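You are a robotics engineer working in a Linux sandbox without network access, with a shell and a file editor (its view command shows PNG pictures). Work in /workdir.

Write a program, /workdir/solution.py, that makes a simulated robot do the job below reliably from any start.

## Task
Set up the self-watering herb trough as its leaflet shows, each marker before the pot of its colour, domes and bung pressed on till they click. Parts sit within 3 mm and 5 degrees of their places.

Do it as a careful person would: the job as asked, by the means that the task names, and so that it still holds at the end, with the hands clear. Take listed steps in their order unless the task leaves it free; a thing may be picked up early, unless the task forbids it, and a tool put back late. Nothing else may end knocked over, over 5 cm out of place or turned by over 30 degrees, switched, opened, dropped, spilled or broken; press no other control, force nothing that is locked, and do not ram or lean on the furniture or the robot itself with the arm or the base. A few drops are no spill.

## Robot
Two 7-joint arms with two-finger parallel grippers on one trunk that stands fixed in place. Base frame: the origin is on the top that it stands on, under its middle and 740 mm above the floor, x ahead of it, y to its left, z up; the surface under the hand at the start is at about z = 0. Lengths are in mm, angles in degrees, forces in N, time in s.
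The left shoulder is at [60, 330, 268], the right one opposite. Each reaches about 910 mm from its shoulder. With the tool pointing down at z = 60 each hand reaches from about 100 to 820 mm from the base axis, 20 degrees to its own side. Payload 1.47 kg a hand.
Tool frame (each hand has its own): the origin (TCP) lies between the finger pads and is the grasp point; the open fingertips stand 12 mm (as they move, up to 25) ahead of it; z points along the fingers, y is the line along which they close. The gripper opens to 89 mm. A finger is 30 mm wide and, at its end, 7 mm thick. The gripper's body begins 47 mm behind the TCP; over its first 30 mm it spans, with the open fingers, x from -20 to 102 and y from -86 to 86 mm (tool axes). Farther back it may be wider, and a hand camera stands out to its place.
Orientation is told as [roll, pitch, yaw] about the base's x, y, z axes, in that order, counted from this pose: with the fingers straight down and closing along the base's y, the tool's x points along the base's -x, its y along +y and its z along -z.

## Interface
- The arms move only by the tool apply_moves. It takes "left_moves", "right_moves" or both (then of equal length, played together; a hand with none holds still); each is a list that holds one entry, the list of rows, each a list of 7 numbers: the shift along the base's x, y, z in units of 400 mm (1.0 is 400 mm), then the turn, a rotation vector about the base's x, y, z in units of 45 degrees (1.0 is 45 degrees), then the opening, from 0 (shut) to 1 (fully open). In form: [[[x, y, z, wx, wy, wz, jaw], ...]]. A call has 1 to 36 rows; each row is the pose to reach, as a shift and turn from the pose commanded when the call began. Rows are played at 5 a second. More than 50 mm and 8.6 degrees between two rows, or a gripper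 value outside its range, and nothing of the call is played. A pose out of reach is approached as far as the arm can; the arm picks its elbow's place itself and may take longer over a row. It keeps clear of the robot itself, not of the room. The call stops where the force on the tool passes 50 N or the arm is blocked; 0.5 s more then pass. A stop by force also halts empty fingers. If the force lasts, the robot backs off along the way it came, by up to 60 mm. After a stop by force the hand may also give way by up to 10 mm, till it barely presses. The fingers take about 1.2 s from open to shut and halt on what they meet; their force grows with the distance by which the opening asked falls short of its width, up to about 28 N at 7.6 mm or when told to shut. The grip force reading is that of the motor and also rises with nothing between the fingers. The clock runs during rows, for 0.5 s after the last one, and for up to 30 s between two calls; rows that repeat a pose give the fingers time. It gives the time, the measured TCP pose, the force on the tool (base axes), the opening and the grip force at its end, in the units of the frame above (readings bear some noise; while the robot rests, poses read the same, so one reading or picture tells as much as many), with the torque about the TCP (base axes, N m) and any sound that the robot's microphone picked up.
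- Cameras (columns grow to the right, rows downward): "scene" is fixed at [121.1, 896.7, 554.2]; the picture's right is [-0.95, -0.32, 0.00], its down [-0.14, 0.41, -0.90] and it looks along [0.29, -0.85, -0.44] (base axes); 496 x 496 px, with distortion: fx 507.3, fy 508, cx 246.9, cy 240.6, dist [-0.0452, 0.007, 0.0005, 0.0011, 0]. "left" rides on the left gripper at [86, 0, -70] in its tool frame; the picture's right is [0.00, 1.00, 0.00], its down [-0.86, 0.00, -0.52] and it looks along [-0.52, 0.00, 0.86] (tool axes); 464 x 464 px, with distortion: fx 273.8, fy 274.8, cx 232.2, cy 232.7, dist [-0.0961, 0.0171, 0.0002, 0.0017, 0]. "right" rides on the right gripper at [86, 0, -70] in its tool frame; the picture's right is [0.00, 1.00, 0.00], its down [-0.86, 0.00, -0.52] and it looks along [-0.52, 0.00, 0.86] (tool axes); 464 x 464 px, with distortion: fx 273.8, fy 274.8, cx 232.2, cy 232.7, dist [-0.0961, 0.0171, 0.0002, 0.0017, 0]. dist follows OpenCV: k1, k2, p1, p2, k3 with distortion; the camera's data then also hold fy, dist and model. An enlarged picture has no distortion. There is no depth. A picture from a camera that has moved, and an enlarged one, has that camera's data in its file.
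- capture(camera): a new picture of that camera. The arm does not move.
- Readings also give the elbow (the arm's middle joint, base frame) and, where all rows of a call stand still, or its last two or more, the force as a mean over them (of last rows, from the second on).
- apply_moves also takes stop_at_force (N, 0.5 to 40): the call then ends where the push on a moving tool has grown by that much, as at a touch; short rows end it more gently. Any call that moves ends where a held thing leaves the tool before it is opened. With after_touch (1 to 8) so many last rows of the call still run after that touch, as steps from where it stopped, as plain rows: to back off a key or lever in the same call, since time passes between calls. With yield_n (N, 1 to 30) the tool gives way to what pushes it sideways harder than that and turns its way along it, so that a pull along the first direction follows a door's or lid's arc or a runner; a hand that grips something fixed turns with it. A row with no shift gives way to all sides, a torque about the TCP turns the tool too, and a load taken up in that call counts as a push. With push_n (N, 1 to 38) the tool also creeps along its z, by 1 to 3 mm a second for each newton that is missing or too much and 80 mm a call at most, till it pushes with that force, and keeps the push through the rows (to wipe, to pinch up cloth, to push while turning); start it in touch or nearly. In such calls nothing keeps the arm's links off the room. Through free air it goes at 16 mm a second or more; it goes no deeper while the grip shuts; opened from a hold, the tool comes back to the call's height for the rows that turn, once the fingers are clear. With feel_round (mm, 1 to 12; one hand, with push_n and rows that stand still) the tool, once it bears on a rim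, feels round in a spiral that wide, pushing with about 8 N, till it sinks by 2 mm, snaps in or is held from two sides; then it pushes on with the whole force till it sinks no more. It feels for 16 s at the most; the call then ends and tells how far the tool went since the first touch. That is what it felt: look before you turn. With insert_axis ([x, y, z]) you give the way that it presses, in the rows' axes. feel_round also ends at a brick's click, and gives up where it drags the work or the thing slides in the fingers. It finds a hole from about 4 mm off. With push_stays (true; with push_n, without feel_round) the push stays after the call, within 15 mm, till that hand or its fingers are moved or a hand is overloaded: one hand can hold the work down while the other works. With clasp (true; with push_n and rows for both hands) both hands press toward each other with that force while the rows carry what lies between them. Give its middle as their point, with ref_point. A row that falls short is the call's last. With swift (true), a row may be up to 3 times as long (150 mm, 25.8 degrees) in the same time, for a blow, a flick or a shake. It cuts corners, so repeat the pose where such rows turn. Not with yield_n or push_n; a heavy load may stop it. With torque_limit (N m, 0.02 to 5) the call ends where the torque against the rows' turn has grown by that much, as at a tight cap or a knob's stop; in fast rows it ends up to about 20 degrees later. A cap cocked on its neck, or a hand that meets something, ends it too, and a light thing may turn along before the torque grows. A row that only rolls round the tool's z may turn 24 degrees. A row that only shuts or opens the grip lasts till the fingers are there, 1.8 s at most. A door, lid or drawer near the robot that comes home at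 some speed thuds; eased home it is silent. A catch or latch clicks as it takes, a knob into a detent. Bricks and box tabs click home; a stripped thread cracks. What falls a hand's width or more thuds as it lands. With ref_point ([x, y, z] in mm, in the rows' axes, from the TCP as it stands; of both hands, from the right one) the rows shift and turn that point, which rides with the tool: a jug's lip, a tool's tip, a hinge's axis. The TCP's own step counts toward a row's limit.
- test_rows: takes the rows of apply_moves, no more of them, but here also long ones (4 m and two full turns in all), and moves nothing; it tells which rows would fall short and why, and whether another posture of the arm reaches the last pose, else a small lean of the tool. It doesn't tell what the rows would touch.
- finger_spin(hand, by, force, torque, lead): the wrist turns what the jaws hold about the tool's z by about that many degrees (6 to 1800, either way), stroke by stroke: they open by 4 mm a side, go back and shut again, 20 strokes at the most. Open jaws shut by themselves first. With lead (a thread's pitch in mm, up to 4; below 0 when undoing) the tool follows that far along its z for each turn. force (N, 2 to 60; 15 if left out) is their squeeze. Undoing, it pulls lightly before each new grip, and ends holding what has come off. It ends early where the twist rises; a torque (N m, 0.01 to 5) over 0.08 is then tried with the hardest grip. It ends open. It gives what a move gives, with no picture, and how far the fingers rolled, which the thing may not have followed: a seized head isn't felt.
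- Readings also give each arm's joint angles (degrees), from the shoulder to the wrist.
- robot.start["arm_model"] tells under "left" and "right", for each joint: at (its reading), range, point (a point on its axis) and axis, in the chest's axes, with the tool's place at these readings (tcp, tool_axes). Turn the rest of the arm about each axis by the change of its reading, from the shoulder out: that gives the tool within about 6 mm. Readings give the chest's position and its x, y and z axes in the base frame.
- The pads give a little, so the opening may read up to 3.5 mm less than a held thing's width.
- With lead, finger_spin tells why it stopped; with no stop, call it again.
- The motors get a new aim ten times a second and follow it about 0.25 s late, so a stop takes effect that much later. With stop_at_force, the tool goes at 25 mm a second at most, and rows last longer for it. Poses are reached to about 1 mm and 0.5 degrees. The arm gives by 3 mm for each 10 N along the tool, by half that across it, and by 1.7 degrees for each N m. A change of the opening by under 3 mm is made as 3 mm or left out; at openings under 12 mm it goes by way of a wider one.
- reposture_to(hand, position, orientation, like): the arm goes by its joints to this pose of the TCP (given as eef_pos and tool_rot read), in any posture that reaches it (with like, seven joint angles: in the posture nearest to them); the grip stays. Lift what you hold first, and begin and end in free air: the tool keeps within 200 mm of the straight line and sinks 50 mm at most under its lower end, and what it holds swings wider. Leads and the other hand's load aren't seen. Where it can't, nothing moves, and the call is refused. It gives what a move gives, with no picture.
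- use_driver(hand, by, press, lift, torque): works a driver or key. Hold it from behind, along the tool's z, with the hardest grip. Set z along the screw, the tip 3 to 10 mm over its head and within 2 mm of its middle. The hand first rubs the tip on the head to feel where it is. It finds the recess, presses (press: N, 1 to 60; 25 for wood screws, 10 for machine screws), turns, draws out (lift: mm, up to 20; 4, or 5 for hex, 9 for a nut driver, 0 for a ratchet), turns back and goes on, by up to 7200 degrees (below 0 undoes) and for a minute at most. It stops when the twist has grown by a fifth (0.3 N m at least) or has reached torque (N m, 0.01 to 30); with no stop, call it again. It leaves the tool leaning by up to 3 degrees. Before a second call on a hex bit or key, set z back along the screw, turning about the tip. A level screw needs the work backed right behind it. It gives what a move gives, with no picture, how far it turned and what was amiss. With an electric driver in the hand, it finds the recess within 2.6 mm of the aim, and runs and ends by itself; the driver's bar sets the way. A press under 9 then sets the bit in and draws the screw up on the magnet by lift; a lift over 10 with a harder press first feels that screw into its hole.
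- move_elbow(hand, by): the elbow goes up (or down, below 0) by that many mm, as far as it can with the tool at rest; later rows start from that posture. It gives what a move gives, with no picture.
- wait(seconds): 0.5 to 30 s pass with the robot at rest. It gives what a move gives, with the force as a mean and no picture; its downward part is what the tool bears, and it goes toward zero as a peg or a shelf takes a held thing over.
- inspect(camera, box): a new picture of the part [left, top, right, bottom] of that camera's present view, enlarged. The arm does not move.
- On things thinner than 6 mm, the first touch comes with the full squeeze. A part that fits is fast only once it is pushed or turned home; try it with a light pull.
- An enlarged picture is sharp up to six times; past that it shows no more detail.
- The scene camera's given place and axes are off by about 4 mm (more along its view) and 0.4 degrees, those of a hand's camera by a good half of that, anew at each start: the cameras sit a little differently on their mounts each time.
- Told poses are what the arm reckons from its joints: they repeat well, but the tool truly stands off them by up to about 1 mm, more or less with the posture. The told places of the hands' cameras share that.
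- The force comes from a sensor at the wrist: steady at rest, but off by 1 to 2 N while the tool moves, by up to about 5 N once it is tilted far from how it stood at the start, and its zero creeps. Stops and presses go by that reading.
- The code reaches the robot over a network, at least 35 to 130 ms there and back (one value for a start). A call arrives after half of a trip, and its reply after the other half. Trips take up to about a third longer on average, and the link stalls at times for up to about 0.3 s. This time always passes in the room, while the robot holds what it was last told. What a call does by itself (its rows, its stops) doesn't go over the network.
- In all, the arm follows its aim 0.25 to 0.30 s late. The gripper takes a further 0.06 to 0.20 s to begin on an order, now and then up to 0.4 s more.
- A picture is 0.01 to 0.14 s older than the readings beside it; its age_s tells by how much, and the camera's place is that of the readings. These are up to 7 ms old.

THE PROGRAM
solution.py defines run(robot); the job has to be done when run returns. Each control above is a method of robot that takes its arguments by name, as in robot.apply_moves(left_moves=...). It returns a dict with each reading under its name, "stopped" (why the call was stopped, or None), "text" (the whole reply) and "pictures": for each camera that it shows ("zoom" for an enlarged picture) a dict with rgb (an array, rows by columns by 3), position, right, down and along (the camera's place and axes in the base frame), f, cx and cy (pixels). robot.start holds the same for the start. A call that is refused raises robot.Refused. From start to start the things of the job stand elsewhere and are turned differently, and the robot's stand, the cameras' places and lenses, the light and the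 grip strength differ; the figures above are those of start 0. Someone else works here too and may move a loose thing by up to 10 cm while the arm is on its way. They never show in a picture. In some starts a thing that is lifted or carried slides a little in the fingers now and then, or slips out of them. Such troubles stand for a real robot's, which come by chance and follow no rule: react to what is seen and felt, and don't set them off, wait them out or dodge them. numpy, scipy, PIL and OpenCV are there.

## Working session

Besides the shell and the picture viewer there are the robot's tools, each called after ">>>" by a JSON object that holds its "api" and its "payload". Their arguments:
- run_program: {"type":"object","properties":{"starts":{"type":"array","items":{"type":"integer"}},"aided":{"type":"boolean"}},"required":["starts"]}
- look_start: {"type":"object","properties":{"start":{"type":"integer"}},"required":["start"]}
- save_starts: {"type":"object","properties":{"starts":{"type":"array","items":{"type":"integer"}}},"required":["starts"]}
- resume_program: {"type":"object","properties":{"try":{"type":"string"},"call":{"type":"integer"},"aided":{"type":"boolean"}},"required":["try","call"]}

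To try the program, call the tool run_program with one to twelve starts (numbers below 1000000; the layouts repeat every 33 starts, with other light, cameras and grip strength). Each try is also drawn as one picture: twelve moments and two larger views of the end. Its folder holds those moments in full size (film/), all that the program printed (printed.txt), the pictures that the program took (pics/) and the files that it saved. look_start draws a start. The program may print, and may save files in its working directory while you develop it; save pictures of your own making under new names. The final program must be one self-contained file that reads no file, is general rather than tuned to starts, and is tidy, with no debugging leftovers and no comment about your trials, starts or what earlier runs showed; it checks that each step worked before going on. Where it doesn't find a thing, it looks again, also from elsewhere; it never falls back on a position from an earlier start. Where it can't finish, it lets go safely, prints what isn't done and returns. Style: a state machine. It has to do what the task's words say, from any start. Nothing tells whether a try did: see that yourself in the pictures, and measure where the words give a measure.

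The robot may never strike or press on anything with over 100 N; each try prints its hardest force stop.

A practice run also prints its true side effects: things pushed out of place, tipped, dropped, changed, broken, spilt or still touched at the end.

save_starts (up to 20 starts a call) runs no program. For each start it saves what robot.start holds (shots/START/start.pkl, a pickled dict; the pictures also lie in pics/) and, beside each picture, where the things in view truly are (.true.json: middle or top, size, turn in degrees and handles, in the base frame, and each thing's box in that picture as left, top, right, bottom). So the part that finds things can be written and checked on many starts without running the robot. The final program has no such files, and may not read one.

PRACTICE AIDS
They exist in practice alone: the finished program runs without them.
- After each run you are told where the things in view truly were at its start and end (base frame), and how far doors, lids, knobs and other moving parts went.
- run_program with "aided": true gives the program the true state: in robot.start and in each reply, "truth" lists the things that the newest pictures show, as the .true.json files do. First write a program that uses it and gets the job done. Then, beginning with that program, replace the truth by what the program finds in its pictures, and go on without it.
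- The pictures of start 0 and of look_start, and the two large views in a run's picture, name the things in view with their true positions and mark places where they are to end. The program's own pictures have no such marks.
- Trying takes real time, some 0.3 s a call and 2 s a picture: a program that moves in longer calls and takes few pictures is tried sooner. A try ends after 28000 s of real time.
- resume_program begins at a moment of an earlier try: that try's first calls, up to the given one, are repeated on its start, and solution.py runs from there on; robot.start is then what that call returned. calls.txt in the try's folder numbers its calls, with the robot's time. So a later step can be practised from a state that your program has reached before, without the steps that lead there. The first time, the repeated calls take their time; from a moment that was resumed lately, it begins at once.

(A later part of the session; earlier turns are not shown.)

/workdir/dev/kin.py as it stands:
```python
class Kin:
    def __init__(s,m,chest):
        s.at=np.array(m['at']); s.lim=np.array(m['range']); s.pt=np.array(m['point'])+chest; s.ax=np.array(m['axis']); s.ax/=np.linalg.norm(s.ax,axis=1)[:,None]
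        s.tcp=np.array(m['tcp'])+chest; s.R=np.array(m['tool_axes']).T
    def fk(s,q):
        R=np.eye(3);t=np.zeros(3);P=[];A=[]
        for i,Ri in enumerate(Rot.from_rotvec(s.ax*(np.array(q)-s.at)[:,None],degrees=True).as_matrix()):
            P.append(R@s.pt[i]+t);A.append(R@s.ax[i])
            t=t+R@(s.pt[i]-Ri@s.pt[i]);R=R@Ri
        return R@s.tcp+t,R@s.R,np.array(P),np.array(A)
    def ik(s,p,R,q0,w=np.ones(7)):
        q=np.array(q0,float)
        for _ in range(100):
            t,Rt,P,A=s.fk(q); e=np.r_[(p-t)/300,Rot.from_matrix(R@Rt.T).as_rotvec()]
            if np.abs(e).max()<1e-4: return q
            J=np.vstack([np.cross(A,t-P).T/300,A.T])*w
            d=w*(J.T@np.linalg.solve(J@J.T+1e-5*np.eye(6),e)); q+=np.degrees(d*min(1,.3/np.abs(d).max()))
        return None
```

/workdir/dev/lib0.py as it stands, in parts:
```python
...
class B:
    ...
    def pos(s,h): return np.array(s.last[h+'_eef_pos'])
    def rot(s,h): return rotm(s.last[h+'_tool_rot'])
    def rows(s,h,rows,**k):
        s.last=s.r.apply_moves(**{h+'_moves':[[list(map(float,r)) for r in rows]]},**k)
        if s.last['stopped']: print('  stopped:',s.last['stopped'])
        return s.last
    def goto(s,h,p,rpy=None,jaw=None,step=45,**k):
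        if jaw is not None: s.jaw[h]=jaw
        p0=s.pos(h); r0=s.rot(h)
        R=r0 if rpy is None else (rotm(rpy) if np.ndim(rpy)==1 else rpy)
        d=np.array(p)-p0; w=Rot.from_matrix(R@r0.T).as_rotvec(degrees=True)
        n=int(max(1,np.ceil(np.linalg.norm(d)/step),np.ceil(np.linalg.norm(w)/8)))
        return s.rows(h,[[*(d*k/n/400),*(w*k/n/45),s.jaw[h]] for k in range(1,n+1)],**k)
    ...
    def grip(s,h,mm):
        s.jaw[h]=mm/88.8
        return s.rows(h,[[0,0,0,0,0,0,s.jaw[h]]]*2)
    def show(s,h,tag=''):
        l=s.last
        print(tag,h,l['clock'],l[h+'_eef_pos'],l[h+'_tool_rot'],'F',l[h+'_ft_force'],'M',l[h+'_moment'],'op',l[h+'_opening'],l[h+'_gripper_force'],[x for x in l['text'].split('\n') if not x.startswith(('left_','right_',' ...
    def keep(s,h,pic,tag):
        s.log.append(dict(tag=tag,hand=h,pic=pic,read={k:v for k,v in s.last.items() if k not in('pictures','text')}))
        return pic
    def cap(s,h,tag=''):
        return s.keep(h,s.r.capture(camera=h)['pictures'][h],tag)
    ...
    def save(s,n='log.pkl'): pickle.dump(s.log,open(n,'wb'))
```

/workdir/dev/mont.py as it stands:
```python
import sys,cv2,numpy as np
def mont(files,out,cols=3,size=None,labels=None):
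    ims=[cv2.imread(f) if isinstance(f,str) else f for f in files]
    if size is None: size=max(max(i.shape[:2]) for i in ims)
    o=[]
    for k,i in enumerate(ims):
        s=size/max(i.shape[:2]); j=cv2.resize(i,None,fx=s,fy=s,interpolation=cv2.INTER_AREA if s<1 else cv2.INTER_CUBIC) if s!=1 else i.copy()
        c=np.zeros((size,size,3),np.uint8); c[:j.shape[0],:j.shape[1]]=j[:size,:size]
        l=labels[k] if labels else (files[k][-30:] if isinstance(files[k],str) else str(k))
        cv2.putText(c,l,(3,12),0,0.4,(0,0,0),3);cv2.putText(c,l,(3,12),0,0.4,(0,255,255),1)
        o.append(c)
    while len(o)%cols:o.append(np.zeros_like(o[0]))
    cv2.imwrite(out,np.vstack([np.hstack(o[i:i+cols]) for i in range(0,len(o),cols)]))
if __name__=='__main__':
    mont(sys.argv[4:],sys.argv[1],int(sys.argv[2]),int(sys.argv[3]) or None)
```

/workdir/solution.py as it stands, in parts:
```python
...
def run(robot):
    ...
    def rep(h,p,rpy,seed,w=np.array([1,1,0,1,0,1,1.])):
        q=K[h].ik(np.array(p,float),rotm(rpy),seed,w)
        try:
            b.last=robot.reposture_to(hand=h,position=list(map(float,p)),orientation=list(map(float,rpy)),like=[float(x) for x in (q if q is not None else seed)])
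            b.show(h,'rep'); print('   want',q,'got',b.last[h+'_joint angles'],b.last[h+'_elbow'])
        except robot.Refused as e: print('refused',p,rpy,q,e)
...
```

```bash
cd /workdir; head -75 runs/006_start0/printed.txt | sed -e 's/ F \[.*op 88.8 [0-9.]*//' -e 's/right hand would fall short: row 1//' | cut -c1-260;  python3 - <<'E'
import pickle,sys,glob
sys.path.insert(0,'dev')
from mont import mont
L=pickle.load(open('runs/006_start0/log.pkl','rb'))
idx=[0,1,2,4,6,8,10,9,12]
mont([L[i]['pic']['rgb'][:,:,::-1].copy() for i in idx],'/tmp/m.png',3,464,[L[i]['tag'] for i in idx])
E
```

```text
rep left 4.3 [379.9, 400.3, 329.9] [-0.1, 0.1, -89.9] []
   want None got [-88.5, -55.0, 46.0, 124.5, 36.4, 98.2, 38.4] [92.0, 110.0, 466.0]
rep right 7.7 [399.9, -330.4, 300.2] [0.1, 0.1, 179.8] []
   want [  0.03 -27.19   0.   130.92   0.    76.27   0.03] got [0.8, -27.3, -0.6, 131.0, -0.4, 76.2, 0.6] [-28.3, -332.0, 552.0]
test [180, -330, 40] [0, 0, 180]  (row 1: joint 4 at its end (1 is at the shoulder); short by 55.0 mm and 0.0 degrees; no clear posture reaches the last pose from here; it does with the tool turned by [-11.0, 11.0, 0.0] degrees about the base axes)
test [210, -330, 40] [0, 0, 180]  (row 1: joint 2, 4 at its end (1 is at the shoulder); short by 24.0 mm and 0.0 degrees; another posture of the arm reaches the last pose)
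test [240, -330, 40] [0, 0, 180] every row is in reach
test [270, -330, 40] [0, 0, 180] every row is in reach
test [300, -330, 40] [0, 0, 180] every row is in reach
test [180, -330, 40] [0, 0, 90]  (row 1: the arm would meet the robot's body; short by 58.0 mm and 15.0 degrees; no clear posture reaches the last pose from here)
test [210, -330, 40] [0, 0, 90]  (row 1: joint 2, 4 at its end (1 is at the shoulder); short by 25.0 mm and 7.0 degrees; no clear posture reaches the last pose from here; it does with the tool turned by [-11.0, 11.0, 0.0] degrees about the base axes)
test [240, -330, 40] [0, 0, 90] every row is in reach
test [270, -330, 40] [0, 0, 90] every row is in reach
test [300, -330, 40] [0, 0, 90] every row is in reach
test [760, -330, 60] [0, 0, 180] every row is in reach
test [790, -330, 60] [0, 0, 180]  (row 1: the arm is stretched; short by 8.0 mm and 0.0 degrees; no clear posture reaches the last pose from here; it does with the tool turned by [0.0, -15.0, 0.0] degrees about the base axes)
test [820, -330, 60] [0, 0, 180]  (row 1: the arm is stretched; short by 44.0 mm and 0.0 degrees; no clear posture reaches the last pose from here; it does with the tool turned by [0.0, -30.0, 0.0] degrees about the base axes)
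test [760, -330, 140] [0, 0, 180] every row is in reach
test [790, -330, 140] [0, 0, 180]  (row 1: the arm is stretched; short by 19.0 mm and 0.0 degrees; no clear posture reaches the last pose from here; it does with the tool turned by [0.0, -15.0, 0.0] degrees about the base axes)
test [820, -330, 140] [0, 0, 180]  (row 1: the arm is stretched; short by 54.0 mm and 0.0 degrees; no clear posture reaches the last pose from here; it does with the tool turned by [0.0, -30.0, 0.0] degrees about the base axes)
test [760, -330, 220] [0, 0, 180]  (row 1: the arm is stretched; short by 8.0 mm and 0.0 degrees; no clear posture reaches the last pose from here; it does with the tool turned by [0.0, -15.0, 0.0] degrees about the base axes)
test [790, -330, 220] [0, 0, 180]  (row 1: the arm is stretched; short by 41.0 mm and 0.0 degrees; no clear posture reaches the last pose from here; it does with the tool turned by [21.0, -21.0, 0.0] degrees about the base axes)
test [820, -330, 220] [0, 0, 180]  (row 1: the arm is stretched; short by 72.0 mm and 0.0 degrees; no clear posture reaches the last pose from here; it does with the tool turned by [0.0, -30.0, 0.0] degrees about the base axes)
 right 10.2 [329.7, -329.3, 219.5] [0.0, 0.0, -179.8] []
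     [0.9, -41.1, -0.6, 153.2, -0.5, 67.9, 0.4] [-93.0, -333.0, 522.9]
 right 12.8 [331.0, -101.6, 220.1] [0.0, 0.0, -179.8] []
     [12.5, -24.3, 25.0, 139.6, 11.3, 63.1, 30.2] [-19.9, -325.1, 555.1]
 right 14.3 [299.9, 101.1, 220.2] [0.0, -0.1, 179.9] []
     [18.8, 6.8, 43.9, 112.3, -5.2, 63.0, 64.9] [117.0, -271.8, 554.9]
 right 17.7 [299.5, 100.1, 219.2] [-0.1, -0.1, 100.0] []
     [24.2, 5.9, 38.0, 112.8, -4.1, 62.4, 144.0] [112.0, -271.0, 555.1]
 right 21.1 [399.7, -329.1, 220.5] [-0.2, 0.1, 60.1] []
     [-4.1, -25.1, 4.0, 142.4, 1.7, 62.6, 118.6] [-16.0, -321.0, 556.1]
 right 23.7 [400.8, -330.3, 219.9] [0.3, 0.0, 19.7] []
     [-11.9, -25.2, 10.6, 142.1, 5.3, 62.8, 155.6] [-14.0, -305.1, 554.9]
 right 27.7 [399.6, -330.5, 220.1] [-0.3, 0.1, 150.4] []
     [9.5, -25.4, -8.8, 142.5, -4.0, 62.5, 33.0] [-16.9, -351.0, 554.9]
 right 31.2 [399.8, -330.5, 220.0] [0.1, 0.0, -90.1] []
     [33.5, -29.1, -29.9, 141.9, -15.6, 64.6, -76.2] [-11.1, -408.0, 546.0]
 right 33.5 [400.2, -328.9, 220.4] [0.0, 0.0, -30.2] []
     [45.3, -33.0, -39.5, 141.4, -22.1, 66.8, -130.2] [-4.9, -443.1, 536.0]
 right 37.4 [400.3, -330.3, 220.3] [0.0, 0.0, -159.9] []
     [18.5, -26.0, -16.7, 142.1, -8.2, 63.1, -13.0] [-13.9, -370.8, 552.9]
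 right 39.5 [249.5, -560.6, 219.4] [0.0, 0.0, 180.0] []
     [-4.9, -44.4, -38.3, 147.5, -27.1, 72.0, -25.4] [-118.0, -346.9, 506.0]
 right 41.3 [259.7, -329.6, 220.2] [0.5, -0.1, 180.0] []
     [6.2, -59.9, -4.2, 161.5, -4.2, 78.6, 4.9] [-166.1, -358.0, 460.1]
 right 42.1 [220.9, -329.9, 219.9] [-0.4, 0.4, -180.0] []
     [5.6, -72.5, -4.1, 165.4, -3.6, 86.7, 4.5] [-202.0, -359.1, 405.9]
 right 42.9 [179.7, -330.5, 219.9] [-0.1, -0.1, 179.9] []
     [5.1, -84.5, -3.0, 167.5, -2.9, 97.2, 4.5] [-225.1, -358.1, 348.0]
 right 44.3 [350.1, -329.7, 250.0] [-0.1, -0.7, -180.0] []
     [6.7, -36.8, -5.5, 145.3, -3.4, 72.0, 3.4] [-72.0, -351.0, 534.0]
rep right 45.8 [220.0, -329.6, 199.6] [0.0, 0.2, -180.0] []
   want [ -1.11 -29.83   0.76 149.41 180.43 -60.42 179.32] got [-3.9, -73.3, 3.1, 168.8, 3.0, 84.3, -3.3] [-205.1, -309.1, 402.9]
test [220, -330, 30] [0, 0, 180]  (row 1: joint 2, 4 at its end (1 is at the shoulder); short by 33.0 mm and 0.0 degrees; another posture of the arm reaches the last pose)
test [160, -330, 30] [0, 0, 180]  (row 1: joint 2, 4 at its end (1 is at the shoulder); short by 87.0 mm and 0.0 degrees; no clear posture reaches the last pose from here; it does with the tool turned by [-21.0, 21.0, 0.0] degrees about the base axes)
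refused [180, -330, 200] [0, 0, 180] [ -1.46 -39.49   0.8  155.55 180.57 -63.94 178.91] it found no way there; nothing moved
test [180, -330, 30] [0, 0, 180]  (row 1: joint 2, 4 at its end (1 is at the shoulder); short by 74.0 mm and 0.0 degrees; no clear posture reaches the last pose from here; it does with the tool turned by [0.0, 15.0, 0.0] degrees about the base axes)
test [160, -330, 30] [0, 0, 180]  (row 1: joint 2, 4 at its end (1 is at the shoulder); short by 87.0 mm and 0.0 degrees; no clear posture reaches the last pose from here; it does with the tool turned by [-21.0, 21.0, 0.0] degrees about the base axes)
rep right 47.8 [380.4, -329.8, 300.4] [0.0, 0.0, -179.9] []
   want [  0.03 -31.27   0.   133.87   0.    77.4    0.03] got [-0.2, -31.2, 0.1, 133.8, 0.1, 77.4, -0.2] [-47.1, -330.2, 546.0]
 left 52.6 [349.0, 126.0, 287.6] [-0.3, -58.8, -89.6] []
 right 57.5 [349.8, -99.5, 200.1] [0.0, 0.0, 89.9] []
 right 59.4 [349.8, -99.5, 200.1] [0.0, 0.0, 90.0] F [-0.5, 0.0, 0.5] M [0.0, -0.08, 0.0] op 60.0 0.1 []
 right 61.2 [349.8, -99.5, 200.1] [0.0, 0.0, 90.0] F [-0.5, 0.2, 0.3] M [-0.03, -0.08, 0.0] op 30.0 0.0 []
 right 62.7 [349.8, -99.5, 200.1] [0.0, 0.0, 90.0] F [-0.4, 0.3, 0.5] M [-0.04, -0.08, 0.0] op 14.0 0.1 []
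 right 64.2 [349.8, -99.5, 200.1] [0.0, 0.0, 90.0] F [-0.3, 0.4, 0.1] M [-0.05, -0.06, 0.0] op 4.0 0.0 []
 right 65.8 [349.3, -200.2, 199.4] [-0.3, -0.2, 119.8] F [0.1, 0.2, 0.2] M [-0.03, 0.02, 0.0] op 4.0 0.0 []
wait right 66.9 [349.5, -199.8, 199.5] [-0.2, -0.1, 119.6] F [0.2, 0.2, 0.3] M [-0.03, 0.03, 0.0] op 4.0 0.0 []
wait right 68.0 [349.5, -199.8, 199.5] [-0.2, -0.1, 119.6] F [0.1, 0.1, 0.5] M [-0.01, 0.01, 0.0] op 4.0 0.0 []
wait right 69.0 [349.5, -199.8, 199.5] [-0.2, -0.1, 119.6] F [-0.2, 0.1, 0.2] M [0.0, -0.03, 0.0] op 4.0 0.1 []
[0.3, 0, 0] right 69.8 [349.5, -199.8, 199.5] [-0.2, -0.1, 119.6] F [0.1, 0.3, 0.3] M [-0.04, 0.01, 0.0] op 4.0 0.0 []
[0.3, 0, 0] right 70.6 [350.9, -200.5, 199.6] [-0.2, -0.1, 119.6] F [-0.1, 0.7, 0.2] M [-0.1, -0.02, 0.0] op 4.0 0.1 []
[0.3, 0, 0] right 71.4 [350.8, -200.5, 199.6] [-0.2, -0.1, 119.6] F [0.0, 0.7, 0.1] M [-0.1, -0.01, 0.01] op 4.0 0.1 []
```

View /tmp/m.png

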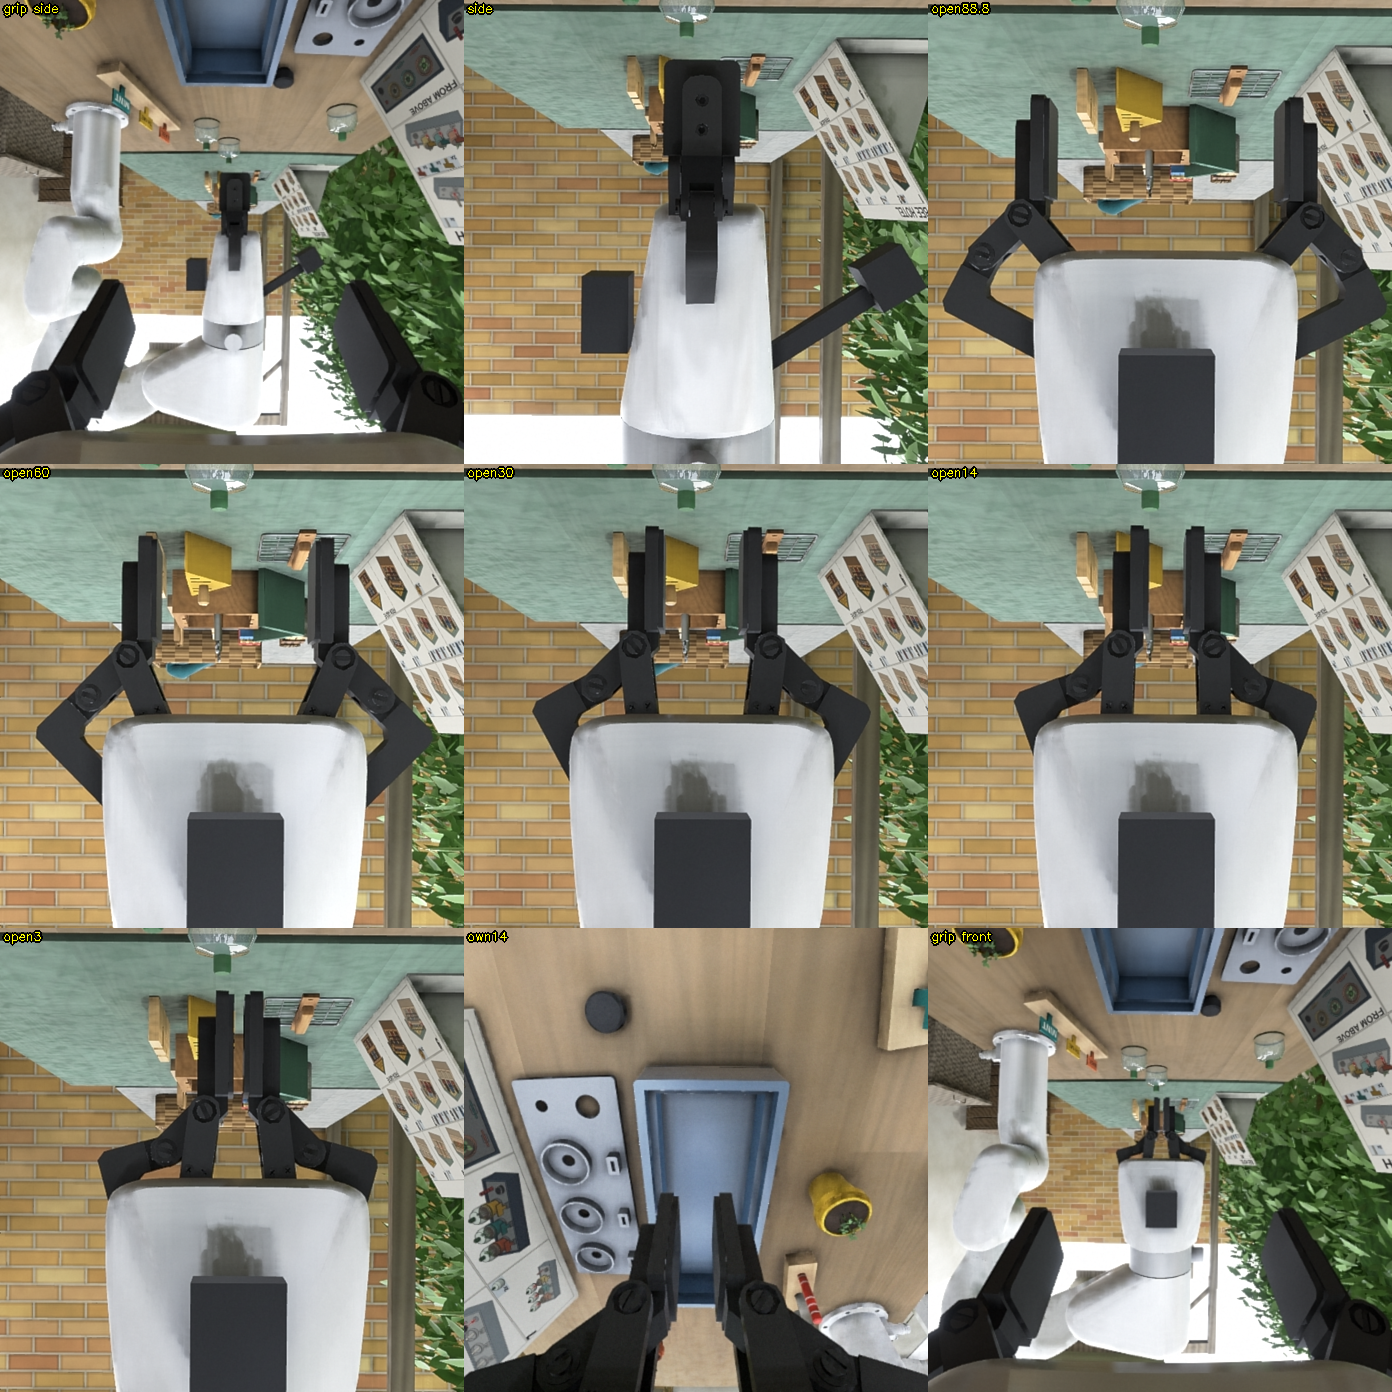

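```bash
cd /workdir
cat > /tmp/main.py <<'E'
def run(robot):
    b=B(robot)
    def rep(h,p,rpy,like):
        b.last=robot.reposture_to(hand=h,position=list(map(float,p)),orientation=list(map(float,rpy)),like=like); b.show(h)
    rep('left',[380,400,330],[0,0,180],[-12,-27,0,130,0,77,-12])
    h='right'
    rep(h,[400,-330,300],[0,0,180],[0,-27,0,130,0,77,0])
    rng=np.random.default_rng(0)
    def pr(tag,cmd): 
        l=b.last; print(tag,np.r_[b.pos(h),l[h+'_tool_rot']]-cmd,l[h+'_joint angles'],l['clock'])
    for P in ([350,-100,150],[350,220,150]):
        cmd=np.array([*P,0,0,120.])
        rep(h,P,[0,0,120],[40,-10,0,130,0,60,100])
        def go(t,n=1,hold=0,dz=0):
            nonlocal cmd
            d=t-cmd; b.rows(h,[[*(d[:3]*k/n/400),*(d[3:]*k/n/45),1] for k in range(1,n+1)]+[[*(d[:3]/400),*(d[3:]/45),1]]*hold); cmd=t.copy()
        home=cmd.copy()
        for ax,st in ((0,.3),(1,.3),(5,.1)):
            for k in [1,2,3,4,5,6,7,8,7,6,5,4,3,2,1,0]:
                t=home.copy(); t[ax]+=k*st; go(t,1,2); pr(f'ax{ax} {k*st:.1f}',home)
        for i in range(6):
            t=home+np.r_[rng.uniform(-15,15,2),0,0,0,rng.uniform(-5,5)]
            go(t,2,3); pr('move',t)
            for j in range(3):
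                e=t-np.r_[b.pos(h),b.last[h+'_tool_rot']]; go(cmd+e,1,3); pr('   corr',t)
            c=cmd.copy(); c[2]-=20; t[2]-=20; go(c,5,2); pr('   down',t)
E
cat dev/lib0.py dev/kin.py /tmp/main.py > solution.py; python3 - <<'E'
import pickle,numpy as np
from scipy.spatial.transform import Rotation as Rot
R0=np.diag([-1.,1,-1]);T=[];A=[]
for s in range(40):
    d=pickle.load(open(f'/workdir/shots/{s}/start.pkl','rb'))
    for h in ['left','right']:
        p=d['pictures'][h]; R=np.array(d['arm_model'][h]['tool_axes']).T
        T.append(R.T@(p['position']-d[h+'_eef_pos'])); A.append((R.T@np.array([p['right'],p['down'],p['along']]).T).T.ravel())
print(np.mean(T,0),np.std(T,0));print(np.mean(A,0).round(4),np.std(A,0).round(4))
E
```

```text
[ 85.51522513   0.21435137 -69.77159663] [0.84097372 0.90361288 0.18478052]
[-2.000e-04  1.000e+00  3.000e-04 -8.561e-01  0.000e+00 -5.169e-01
 -5.169e-01 -4.000e-04  8.561e-01] [0.0008 0.     0.0007 0.0004 0.0008 0.0006 0.0006 0.0007 0.0004]
```

>>> {"api": "run_program", "payload": {"starts": [3]}}

```text
start 3: the program ran to its end; ended at 228 s after 160 calls; force stops 0; side effects: none; picture: runs/007_start3/film.png
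truly, at the start (base frame, mm): stoneware trough middle [338.0, 84.0, 27.0], turned -91.0 degrees; trough deck middle [480.0, 75.0, 10.0], turned -90.0 degrees; wick stick middle [267.0, 432.0, 39.0], turned -74.0 degrees; basil seedling pot middle [199.0, 536.0, 38.0], turned -96.0 degrees; basil marker middle [302.0, -314.0, 29.0], turned -76.0 degrees; wick stick middle [281.0, 384.0, 39.0], turned -74.0 degrees; mint seedling pot middle [485.0, 504.0, 38.0], turned 72.0 degrees; mint marker middle [263.0, -159.0, 29.0], turned -76.0 degrees; wick stick middle [294.0, 336.0, 39.0], turned -74.0 degrees; thyme marker middle [282.0, -237.0, 29.0], turned -76.0 degrees; level float middle [308.0, 288.0, 48.0], turned -74.0 degrees; seedling dome middle [422.0, -173.0, 32.0], turned -174.0 degrees; seedling dome middle [42.0, -161.0, 32.0], turned -53.0 degrees; seedling dome middle [433.0, -419.0, 32.0], turned 13.0 degrees; filler bung middle [252.0, -405.0, 11.0], turned -124.0 degrees; wick block middle [287.0, 360.0, 11.0], turned -74.0 degrees
truly, at the end (base frame, mm): stoneware trough middle [338.0, 84.0, 27.0], turned -91.0 degrees; trough deck middle [480.0, 75.0, 10.0], turned -90.0 degrees; wick stick middle [267.0, 432.0, 39.0], turned -74.0 degrees; basil seedling pot middle [199.0, 536.0, 38.0], turned -96.0 degrees; wick stick middle [281.0, 384.0, 39.0], turned -74.0 degrees; mint seedling pot middle [485.0, 504.0, 38.0], turned 72.0 degrees; mint marker middle [263.0, -159.0, 29.0], turned -76.0 degrees; wick stick middle [294.0, 336.0, 39.0], turned -74.0 degrees; thyme seedling pot middle [161.0, 167.0, 38.0], turned -44.0 degrees; level float middle [308.0, 288.0, 48.0], turned -74.0 degrees; seedling dome middle [42.0, -161.0, 32.0], turned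 -53.0 degrees; wick block middle [287.0, 360.0, 11.0], turned -74.0 degrees; herb trough leaflet middle [650.0, 74.0, 133.0], turned -91.0 degrees
] [66.5, 32.9, -5.3, 84.5, 3.6, 63.2, 124.9] 185.4
   down [-0.09 -0.38  0.1   0.6   0.    0.22] [66.5, 34.1, -5.2, 86.0, 3.7, 60.5, 124.8] 187.5
move [ 0.27 -0.12  0.1   0.   -0.1   0.03] [66.4, 33.3, -4.1, 83.9, 2.7, 62.8, 120.2] 189.1
   corr [-0.13  0.18 -0.3   0.   -0.1   0.03] [66.5, 33.4, -4.1, 83.8, 2.7, 62.8, 120.3] 190.6
   corr [-0.13  0.18 -0.2   0.   -0.1   0.03] [66.5, 33.4, -4.1, 83.8, 2.7, 62.8, 120.3] 192.0
   corr [-0.13 -0.22  0.8   0.   -0.1   0.03] [66.4, 33.3, -4.1, 83.9, 2.7, 62.9, 120.3] 193.4
   down [ 0.07 -0.22  0.1   0.   -0.1   0.03] [66.4, 34.5, -4.0, 85.3, 2.8, 60.2, 120.2] 195.5
move [ 0.04  0.69 -0.1   0.   -0.1  -0.07] [64.6, 33.3, -3.7, 84.0, 2.4, 62.7, 115.5] 197.1
   corr [-0.06 -0.91 -0.4   0.   -0.1  -0.07] [64.6, 33.0, -3.7, 84.5, 2.4, 62.5, 115.4] 198.6
   corr [ 0.04  0.89  0.6   0.   -0.1  -0.07] [64.6, 33.2, -3.7, 83.9, 2.4, 62.8, 115.5] 200.0
   corr [-0.36 -0.61 -0.4   0.   -0.1  -0.07] [64.6, 33.0, -3.7, 84.5, 2.4, 62.5, 115.4] 201.4
   down [-0.16 -0.91 -0.5   0.   -0.1  -0.07] [64.5, 34.2, -3.6, 85.9, 2.5, 59.9, 115.4] 203.5
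move [-0.43 -0.37  0.1  -0.2  -0.2  -0.  ] [64.4, 35.8, -4.3, 79.9, 2.9, 64.1, 118.1] 205.1
   corr [ 0.47  0.23  0.1  -0.2  -0.2  -0.  ] [64.3, 36.0, -4.3, 79.6, 2.9, 64.2, 118.0] 206.5
   corr [ 0.07  0.13  0.    0.4  -0.7  -0.  ] [63.9, 36.1, -4.0, 79.3, 3.5, 64.7, 117.7] 208.0
   corr [ 0.07  0.13 -0.1   0.9  -0.6  -0.  ] [63.8, 36.6, -4.0, 78.5, 3.6, 65.5, 117.5] 209.4
   down [-0.43  0.23 -0.2   0.9  -0.6  -0.  ] [63.8, 37.6, -3.9, 80.1, 3.7, 62.8, 117.5] 211.5
move [ 0.65 -0.17 -0.4  -0.1  -0.1   0.05] [65.5, 33.5, -5.2, 83.8, 3.3, 62.8, 123.2] 213.1
   corr [-0.85 -0.07  0.4  -0.1  -0.1   0.05] [65.6, 33.3, -5.2, 83.9, 3.2, 62.8, 123.4] 214.5
   corr [-0.15  0.63  0.4  -0.1  -0.1   0.05] [65.5, 33.5, -5.2, 83.6, 3.2, 62.9, 123.3] 216.0
   corr [ 0.75 -0.27 -0.7   0.   -0.6  -0.45] [65.3, 33.3, -5.1, 84.1, 3.7, 62.4, 123.3] 217.4
   down [ 0.65 -0.07 -0.5   0.   -0.6  -0.45] [65.2, 34.5, -5.0, 85.5, 3.8, 59.8, 123.2] 219.5
move [ 0.06  0.04  0.1   0.    0.   -0.2 ] [65.3, 34.4, -4.8, 82.2, 3.1, 63.5, 122.1] 221.1
   corr [0.06 0.04 0.   0.   0.   0.3 ] [65.2, 34.4, -4.7, 82.2, 3.0, 63.5, 121.6] 222.5
   corr [ 0.06  0.04  0.    0.    0.   -0.2 ] [65.3, 34.4, -4.8, 82.2, 3.1, 63.5, 122.1] 224.0
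   corr [ 0.06  0.04  0.    0.    0.   -0.2 ] [65.3, 34.4, -4.8, 82.2, 3.1, 63.5, 122.1] 225.4
   down [ 0.06  0.54 -0.2   0.    0.   -0.2 ] [65.3, 35.6, -4.7, 83.6, 3.2, 60.8, 122.0] 227.5
```

```bash
cd /workdir; sed -n '4,81p' runs/007_start3/printed.txt | cut -c1-110
```

```text
ax0 0.3 [ 0.2 -0.2 -0.2  0.1  0.   0.2] [31.1, -12.9, 7.2, 144.2, 2.1, 48.7, 96.5] 11.7
ax0 0.6 [ 0.2 -0.2 -0.2  0.1  0.   0.2] [31.1, -12.9, 7.2, 144.2, 2.1, 48.7, 96.5] 12.9
ax0 0.9 [ 0.9  0.3 -0.1  0.1  0.   0.2] [31.1, -12.7, 7.2, 144.0, 2.1, 48.7, 96.5] 14.2
ax0 1.2 [ 0.9  0.2 -0.1  0.1  0.   0.2] [31.1, -12.7, 7.2, 144.0, 2.1, 48.7, 96.5] 15.4
ax0 1.5 [ 0.9  0.2 -0.1  0.1  0.   0.2] [31.1, -12.7, 7.2, 144.0, 2.1, 48.7, 96.5] 16.6
ax0 1.8 [ 1.5 -0.4 -0.5  0.1  0.   0.2] [31.0, -12.7, 7.1, 144.0, 2.1, 48.7, 96.4] 17.9
ax0 2.1 [ 2.3  0.1 -0.3  0.1  0.   0.2] [31.0, -12.5, 7.1, 143.8, 2.0, 48.6, 96.4] 19.1
ax0 2.4 [ 2.3  0.1 -0.3  0.1  0.   0.2] [31.0, -12.5, 7.1, 143.8, 2.0, 48.6, 96.4] 20.4
ax0 2.1 [ 2.3  0.1 -0.3  0.1  0.   0.2] [31.0, -12.5, 7.1, 143.8, 2.0, 48.6, 96.4] 21.6
ax0 1.8 [ 2.3  0.1 -0.3  0.1  0.   0.2] [31.0, -12.5, 7.1, 143.8, 2.0, 48.6, 96.4] 22.9
ax0 1.5 [ 1.5 -0.3 -0.3  0.1  0.   0.2] [31.0, -12.7, 7.1, 144.0, 2.1, 48.6, 96.4] 24.1
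ax0 1.2 [ 1.5 -0.3 -0.3  0.1  0.   0.2] [31.0, -12.7, 7.1, 144.0, 2.1, 48.6, 96.4] 25.3
ax0 0.9 [ 0.9  0.3 -0.3  0.1  0.   0.2] [31.1, -12.6, 7.2, 144.0, 2.1, 48.6, 96.5] 26.6
ax0 0.6 [ 0.9  0.3 -0.3  0.1  0.   0.2] [31.1, -12.6, 7.2, 144.0, 2.1, 48.6, 96.5] 27.8
ax0 0.3 [ 0.2 -0.3 -0.4  0.1  0.   0.2] [31.1, -12.8, 7.2, 144.2, 2.1, 48.6, 96.5] 29.1
ax0 0.0 [ 0.2 -0.3 -0.4  0.1  0.   0.2] [31.1, -12.8, 7.2, 144.2, 2.1, 48.6, 96.5] 30.3
ax1 0.3 [ 0.2 -0.3 -0.4  0.1  0.   0.2] [31.1, -12.8, 7.2, 144.2, 2.1, 48.6, 96.5] 31.5
ax1 0.6 [-0.4  0.6 -0.4  0.1  0.   0.2] [31.1, -12.8, 7.3, 144.2, 2.2, 48.6, 96.6] 32.8
ax1 0.9 [-0.4  0.6 -0.3  0.1  0.   0.2] [31.1, -12.8, 7.3, 144.2, 2.2, 48.6, 96.6] 34.0
ax1 1.2 [ 0.5  1.2 -0.4  0.1  0.   0.2] [31.1, -12.6, 7.3, 144.0, 2.1, 48.6, 96.6] 35.3
ax1 1.5 [ 0.4  1.2 -0.4  0.1  0.   0.2] [31.1, -12.6, 7.3, 144.0, 2.1, 48.6, 96.6] 36.5
ax1 1.8 [-0.2  1.9 -0.3  0.1  0.   0.2] [31.2, -12.6, 7.4, 144.0, 2.2, 48.6, 96.8] 37.7
ax1 2.1 [-0.2  1.9 -0.3  0.1  0.   0.2] [31.2, -12.6, 7.4, 144.0, 2.2, 48.6, 96.8] 39.0
ax1 2.4 [-0.2  1.9 -0.3  0.1  0.   0.2] [31.2, -12.6, 7.4, 144.0, 2.2, 48.6, 96.8] 40.2
ax1 2.1 [-0.2  1.9 -0.3  0.1  0.   0.2] [31.2, -12.6, 7.4, 144.0, 2.2, 48.6, 96.8] 41.5
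ax1 1.8 [-0.2  1.9 -0.3  0.1  0.   0.2] [31.2, -12.6, 7.4, 144.0, 2.2, 48.6, 96.8] 42.7
ax1 1.5 [-0.2  1.9 -0.3  0.1  0.   0.2] [31.2, -12.6, 7.4, 144.0, 2.2, 48.6, 96.8] 44.0
ax1 1.2 [0.2 1.2 0.4 0.1 0.  0.2] [31.1, -12.7, 7.4, 144.0, 2.1, 48.7, 96.7] 45.2
ax1 0.9 [0.2 1.2 0.4 0.1 0.  0.2] [31.1, -12.7, 7.4, 144.0, 2.1, 48.7, 96.7] 46.4
ax1 0.6 [0.2 1.2 0.4 0.1 0.  0.2] [31.1, -12.7, 7.4, 144.0, 2.1, 48.7, 96.7] 47.7
ax1 0.3 [-0.1 -0.1  0.2  0.1  0.   0.2] [31.0, -12.9, 7.3, 144.2, 2.2, 48.7, 96.5] 48.9
ax1 0.0 [-0.1 -0.1  0.2  0.1  0.   0.2] [31.0, -12.9, 7.3, 144.2, 2.2, 48.7, 96.5] 50.1
ax5 0.1 [-0.1 -0.1  0.2  0.1  0.   0.2] [31.0, -12.9, 7.3, 144.2, 2.2, 48.7, 96.5] 51.4
ax5 0.2 [-0.1  0.   0.2  0.1  0.   0.2] [31.0, -12.9, 7.3, 144.2, 2.2, 48.7, 96.5] 52.6
ax5 0.3 [-0.1  0.   0.2  0.1  0.   0.2] [31.0, -12.9, 7.3, 144.2, 2.2, 48.7, 96.5] 53.9
ax5 0.4 [-0.1  0.   0.2  0.1  0.   0.2] [31.0, -12.9, 7.3, 144.2, 2.2, 48.7, 96.5] 55.1
ax5 0.5 [-0.1 -0.1  0.2  0.1  0.   0.2] [31.0, -12.9, 7.3, 144.2, 2.2, 48.7, 96.5] 56.3
ax5 0.6 [-0.1  0.   0.1  0.1  0.   0.7] [31.1, -12.9, 7.2, 144.2, 2.1, 48.7, 96.0] 57.6
ax5 0.7 [-0.1  0.   0.1  0.1  0.   0.7] [31.1, -12.9, 7.2, 144.2, 2.1, 48.7, 96.0] 58.8
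ax5 0.8 [-0.1  0.   0.1  0.1  0.   0.7] [31.1, -12.9, 7.2, 144.2, 2.1, 48.7, 96.0] 60.0
ax5 0.7 [-0.1  0.   0.1  0.1  0.   0.7] [31.1, -12.9, 7.2, 144.2, 2.1, 48.7, 96.0] 61.3
ax5 0.6 [-0.1  0.   0.1  0.1  0.   0.7] [31.1, -12.9, 7.2, 144.2, 2.1, 48.7, 96.0] 62.5
ax5 0.5 [-0.1  0.   0.1  0.1  0.   0.7] [31.1, -12.9, 7.2, 144.2, 2.1, 48.7, 96.0] 63.8
ax5 0.4 [-0.1  0.   0.1  0.1  0.   0.2] [31.0, -12.9, 7.3, 144.2, 2.2, 48.7, 96.5] 65.0
ax5 0.3 [-0.1  0.   0.1  0.1  0.   0.2] [31.0, -12.9, 7.3, 144.2, 2.2, 48.7, 96.5] 66.2
ax5 0.2 [-0.1  0.   0.1  0.1  0.   0.2] [31.0, -12.9, 7.3, 144.2, 2.2, 48.7, 96.5] 67.5
ax5 0.1 [-0.1  0.   0.1  0.1  0.   0.2] [31.0, -12.9, 7.3, 144.2, 2.2, 48.7, 96.5] 68.7
ax5 0.0 [-0.1  0.   0.1  0.1  0.   0.2] [31.0, -12.9, 7.3, 144.2, 2.2, 48.7, 96.5] 70.0
move [-0.21  0.01  0.    0.1   0.   -0.01] [29.9, -13.1, 7.2, 144.4, 2.2, 48.7, 100.0] 71.6
   corr [-0.21  0.01  0.    0.1   0.   -0.01] [29.9, -13.1, 7.2, 144.4, 2.2, 48.7, 100.0] 73.0
   corr [-0.21  0.01  0.    0.1   0.   -0.01] [29.9, -13.1, 7.2, 144.4, 2.2, 48.7, 100.0] 74.5
   corr [0.69 0.51 0.1  0.1  0.   0.09] [29.9, -12.9, 7.2, 144.2, 2.1, 48.7, 100.0] 75.9
   down [0.69 0.41 0.1  0.1  0.   0.09] [29.7, -10.6, 7.4, 145.8, 2.0, 44.9, 100.2] 78.0
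move [-0.5   0.2  -0.6  -0.1   0.1  -0.13] [32.2, -14.1, 8.7, 145.4, 2.7, 48.5, 94.9] 79.6
   corr [ 0.9  -0.4   0.5  -0.1   0.1  -0.13] [32.1, -14.0, 8.7, 145.2, 2.7, 48.7, 94.8] 81.0
   corr [-0.5   0.    0.4  -0.1   0.    0.37] [32.3, -14.2, 8.7, 145.4, 2.8, 48.7, 94.4] 82.5
   corr [ 0.1   0.5  -0.4  -0.6   0.   -0.13] [32.2, -14.3, 8.8, 145.7, 2.8, 47.9, 94.9] 83.9
   down [ 0.    0.2  -0.3  -0.6   0.   -0.13] [32.0, -12.0, 9.1, 147.3, 2.6, 44.0, 95.1] 86.0
move [ 0.2   0.32  0.1  -0.1   0.1   0.06] [30.6, -11.7, 8.4, 143.0, 2.1, 48.5, 96.9] 87.6
   corr [ 0.2   0.22  0.1  -0.1   0.1   0.06] [30.6, -11.7, 8.4, 143.0, 2.2, 48.5, 96.9] 89.0
   corr [-0.9   0.02  0.1  -0.1   0.1   0.06] [30.6, -11.9, 8.4, 143.2, 2.2, 48.5, 96.8] 90.5
   corr [ 0.6  -0.38  0.1  -0.6   0.    0.06] [30.5, -12.0, 8.3, 143.5, 2.2, 47.8, 96.7] 91.9
   down [ 0.   -0.98 -0.3  -0.6   0.    0.06] [30.3, -9.8, 8.6, 145.2, 2.0, 43.9, 96.9] 94.0
move [-0.35 -0.38 -0.2  -0.1   0.1   0.17] [29.5, -10.0, 8.8, 141.4, 1.9, 48.4, 101.6] 95.6
   corr [ 0.35 -0.08 -0.3  -0.1   0.1  -0.33] [29.4, -9.8, 8.8, 141.2, 1.9, 48.4, 102.1] 97.0
   corr [ 0.35  0.12  0.8  -0.1   0.1   0.17] [29.4, -9.9, 8.8, 141.2, 1.9, 48.6, 101.6] 98.5
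   corr [-0.25  0.82 -0.3  -0.6   0.    0.17] [29.5, -10.1, 8.9, 141.7, 2.0, 47.7, 101.7] 99.9
   down [-0.65  0.52  0.   -0.6   0.    0.17] [29.3, -7.9, 9.1, 143.2, 1.7, 44.0, 102.0] 102.0
move [ 0.18  0.29 -0.2   0.    0.1   0.2 ] [28.8, -12.8, 6.8, 144.2, 1.9, 48.5, 91.7] 103.6
   corr [-0.62 -0.01 -0.6   0.    0.1  -0.3 ] [28.8, -13.0, 6.9, 144.4, 2.0, 48.5, 92.2] 105.0
   corr [ 0.68 -0.51  0.8   0.    0.1   0.2 ] [28.8, -12.9, 6.7, 144.1, 1.9, 48.7, 91.6] 106.5
   corr [ 0.08  0.39 -0.2   0.    0.1   0.2 ] [28.8, -12.8, 6.9, 144.2, 1.9, 48.5, 91.8] 107.9
   down [-0.22  0.09 -0.2   0.    0.1   0.2 ] [28.7, -10.6, 7.1, 145.8, 1.8, 44.7, 91.9] 110.0
move [ 0.03 -0.5   0.2   0.    0.    0.19] [30.5, -13.2, 10.0, 144.4, 3.0, 48.6, 97.7] 111.6
   corr [ 0.23  0.8   0.    0.    0.   -0.31] [30.5, -13.0, 10.2, 144.2, 3.0, 48.6, 98.3] 113.0
   corr [ 0.03 -0.6   0.    0.    0.    0.19] [30.5, -13.2, 10.0, 144.4, 3.0, 48.6, 97.6] 114.5
   corr [-0.57  0.4  -0.1   0.    0.    0.19] [30.5, -13.2, 10.1, 144.4, 3.0, 48.6, 97.8] 115.9
   down [-0.17  0.9  -0.3   0.    0.    0.19] [30.3, -10.7, 10.5, 145.9, 2.7, 44.7, 98.1] 118.0
```

```bash
cd /workdir
cat > /tmp/main.py <<'E'
def run(robot):
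    b=B(robot)
    S={'left':1,'right':-1}
    def polar(h,beta,r,z): return np.array([60+r*np.cos(np.radians(beta)),330*S[h]+r*np.sin(np.radians(beta)),z])
    def rep(h,beta,r,z,rel=180):
        p=polar(h,beta,r,z); yaw=(beta+rel+180)%360-180
        b.last=robot.reposture_to(hand=h,position=list(map(float,p)),orientation=[0.,0.,float(yaw)],like=[-S[h]*beta,-20,0,110,0,90,-S[h]*(180-rel)])
        if b.last['stopped']: b.show(h)
        b.rows(h,[[0,0,0,0,0,0,b.jaw[h]]]*3)
    for h in S: b.keep(h,robot.start['pictures'][h],'start')
    order=sorted(S,key=lambda h:-b.pos(h)[1]*S[h])
    for h in order:
        rep(h,0,430,400); b.cap(h,'open')
        for box in ([50,265,170,385],[295,265,415,385]): b.keep(h,robot.inspect(camera=h,box=box)['pictures']['zoom'],'finger')
    T=[t for t in robot.start['truth'] if t['name']=='stoneware trough'][0]['centre']
    for h in S:
        b.grip(h,0); b.cap(h,'survey')
        for beta in (45*S[h],-40*S[h]):
            rep(h,beta,430,400); b.cap(h,'survey')
        if CAL:
            b.grip(h,88.8)
            d=np.array([T[0]+40,T[1]])-[60,330*S[h]]; beta=np.degrees(np.arctan2(d[1],d[0])); r=min(np.linalg.norm(d),600)
            rep(h,beta,r,260,180)
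            for rel in (140,60,140,220,300):
                b.goto(h,b.pos(h),[0,0,beta+rel]); b.rows(h,[[0,0,0,0,0,0,b.jaw[h]]]*3)
                b.keep(h,robot.inspect(camera=h,box=[72,0,392,320])['pictures']['zoom'],'cal')
        rep(h,20*S[h],400,400)
    b.save()
E
(cat dev/lib0.py /tmp/main.py; echo CAL=True) > solution.py
```

```text
(no output)
```

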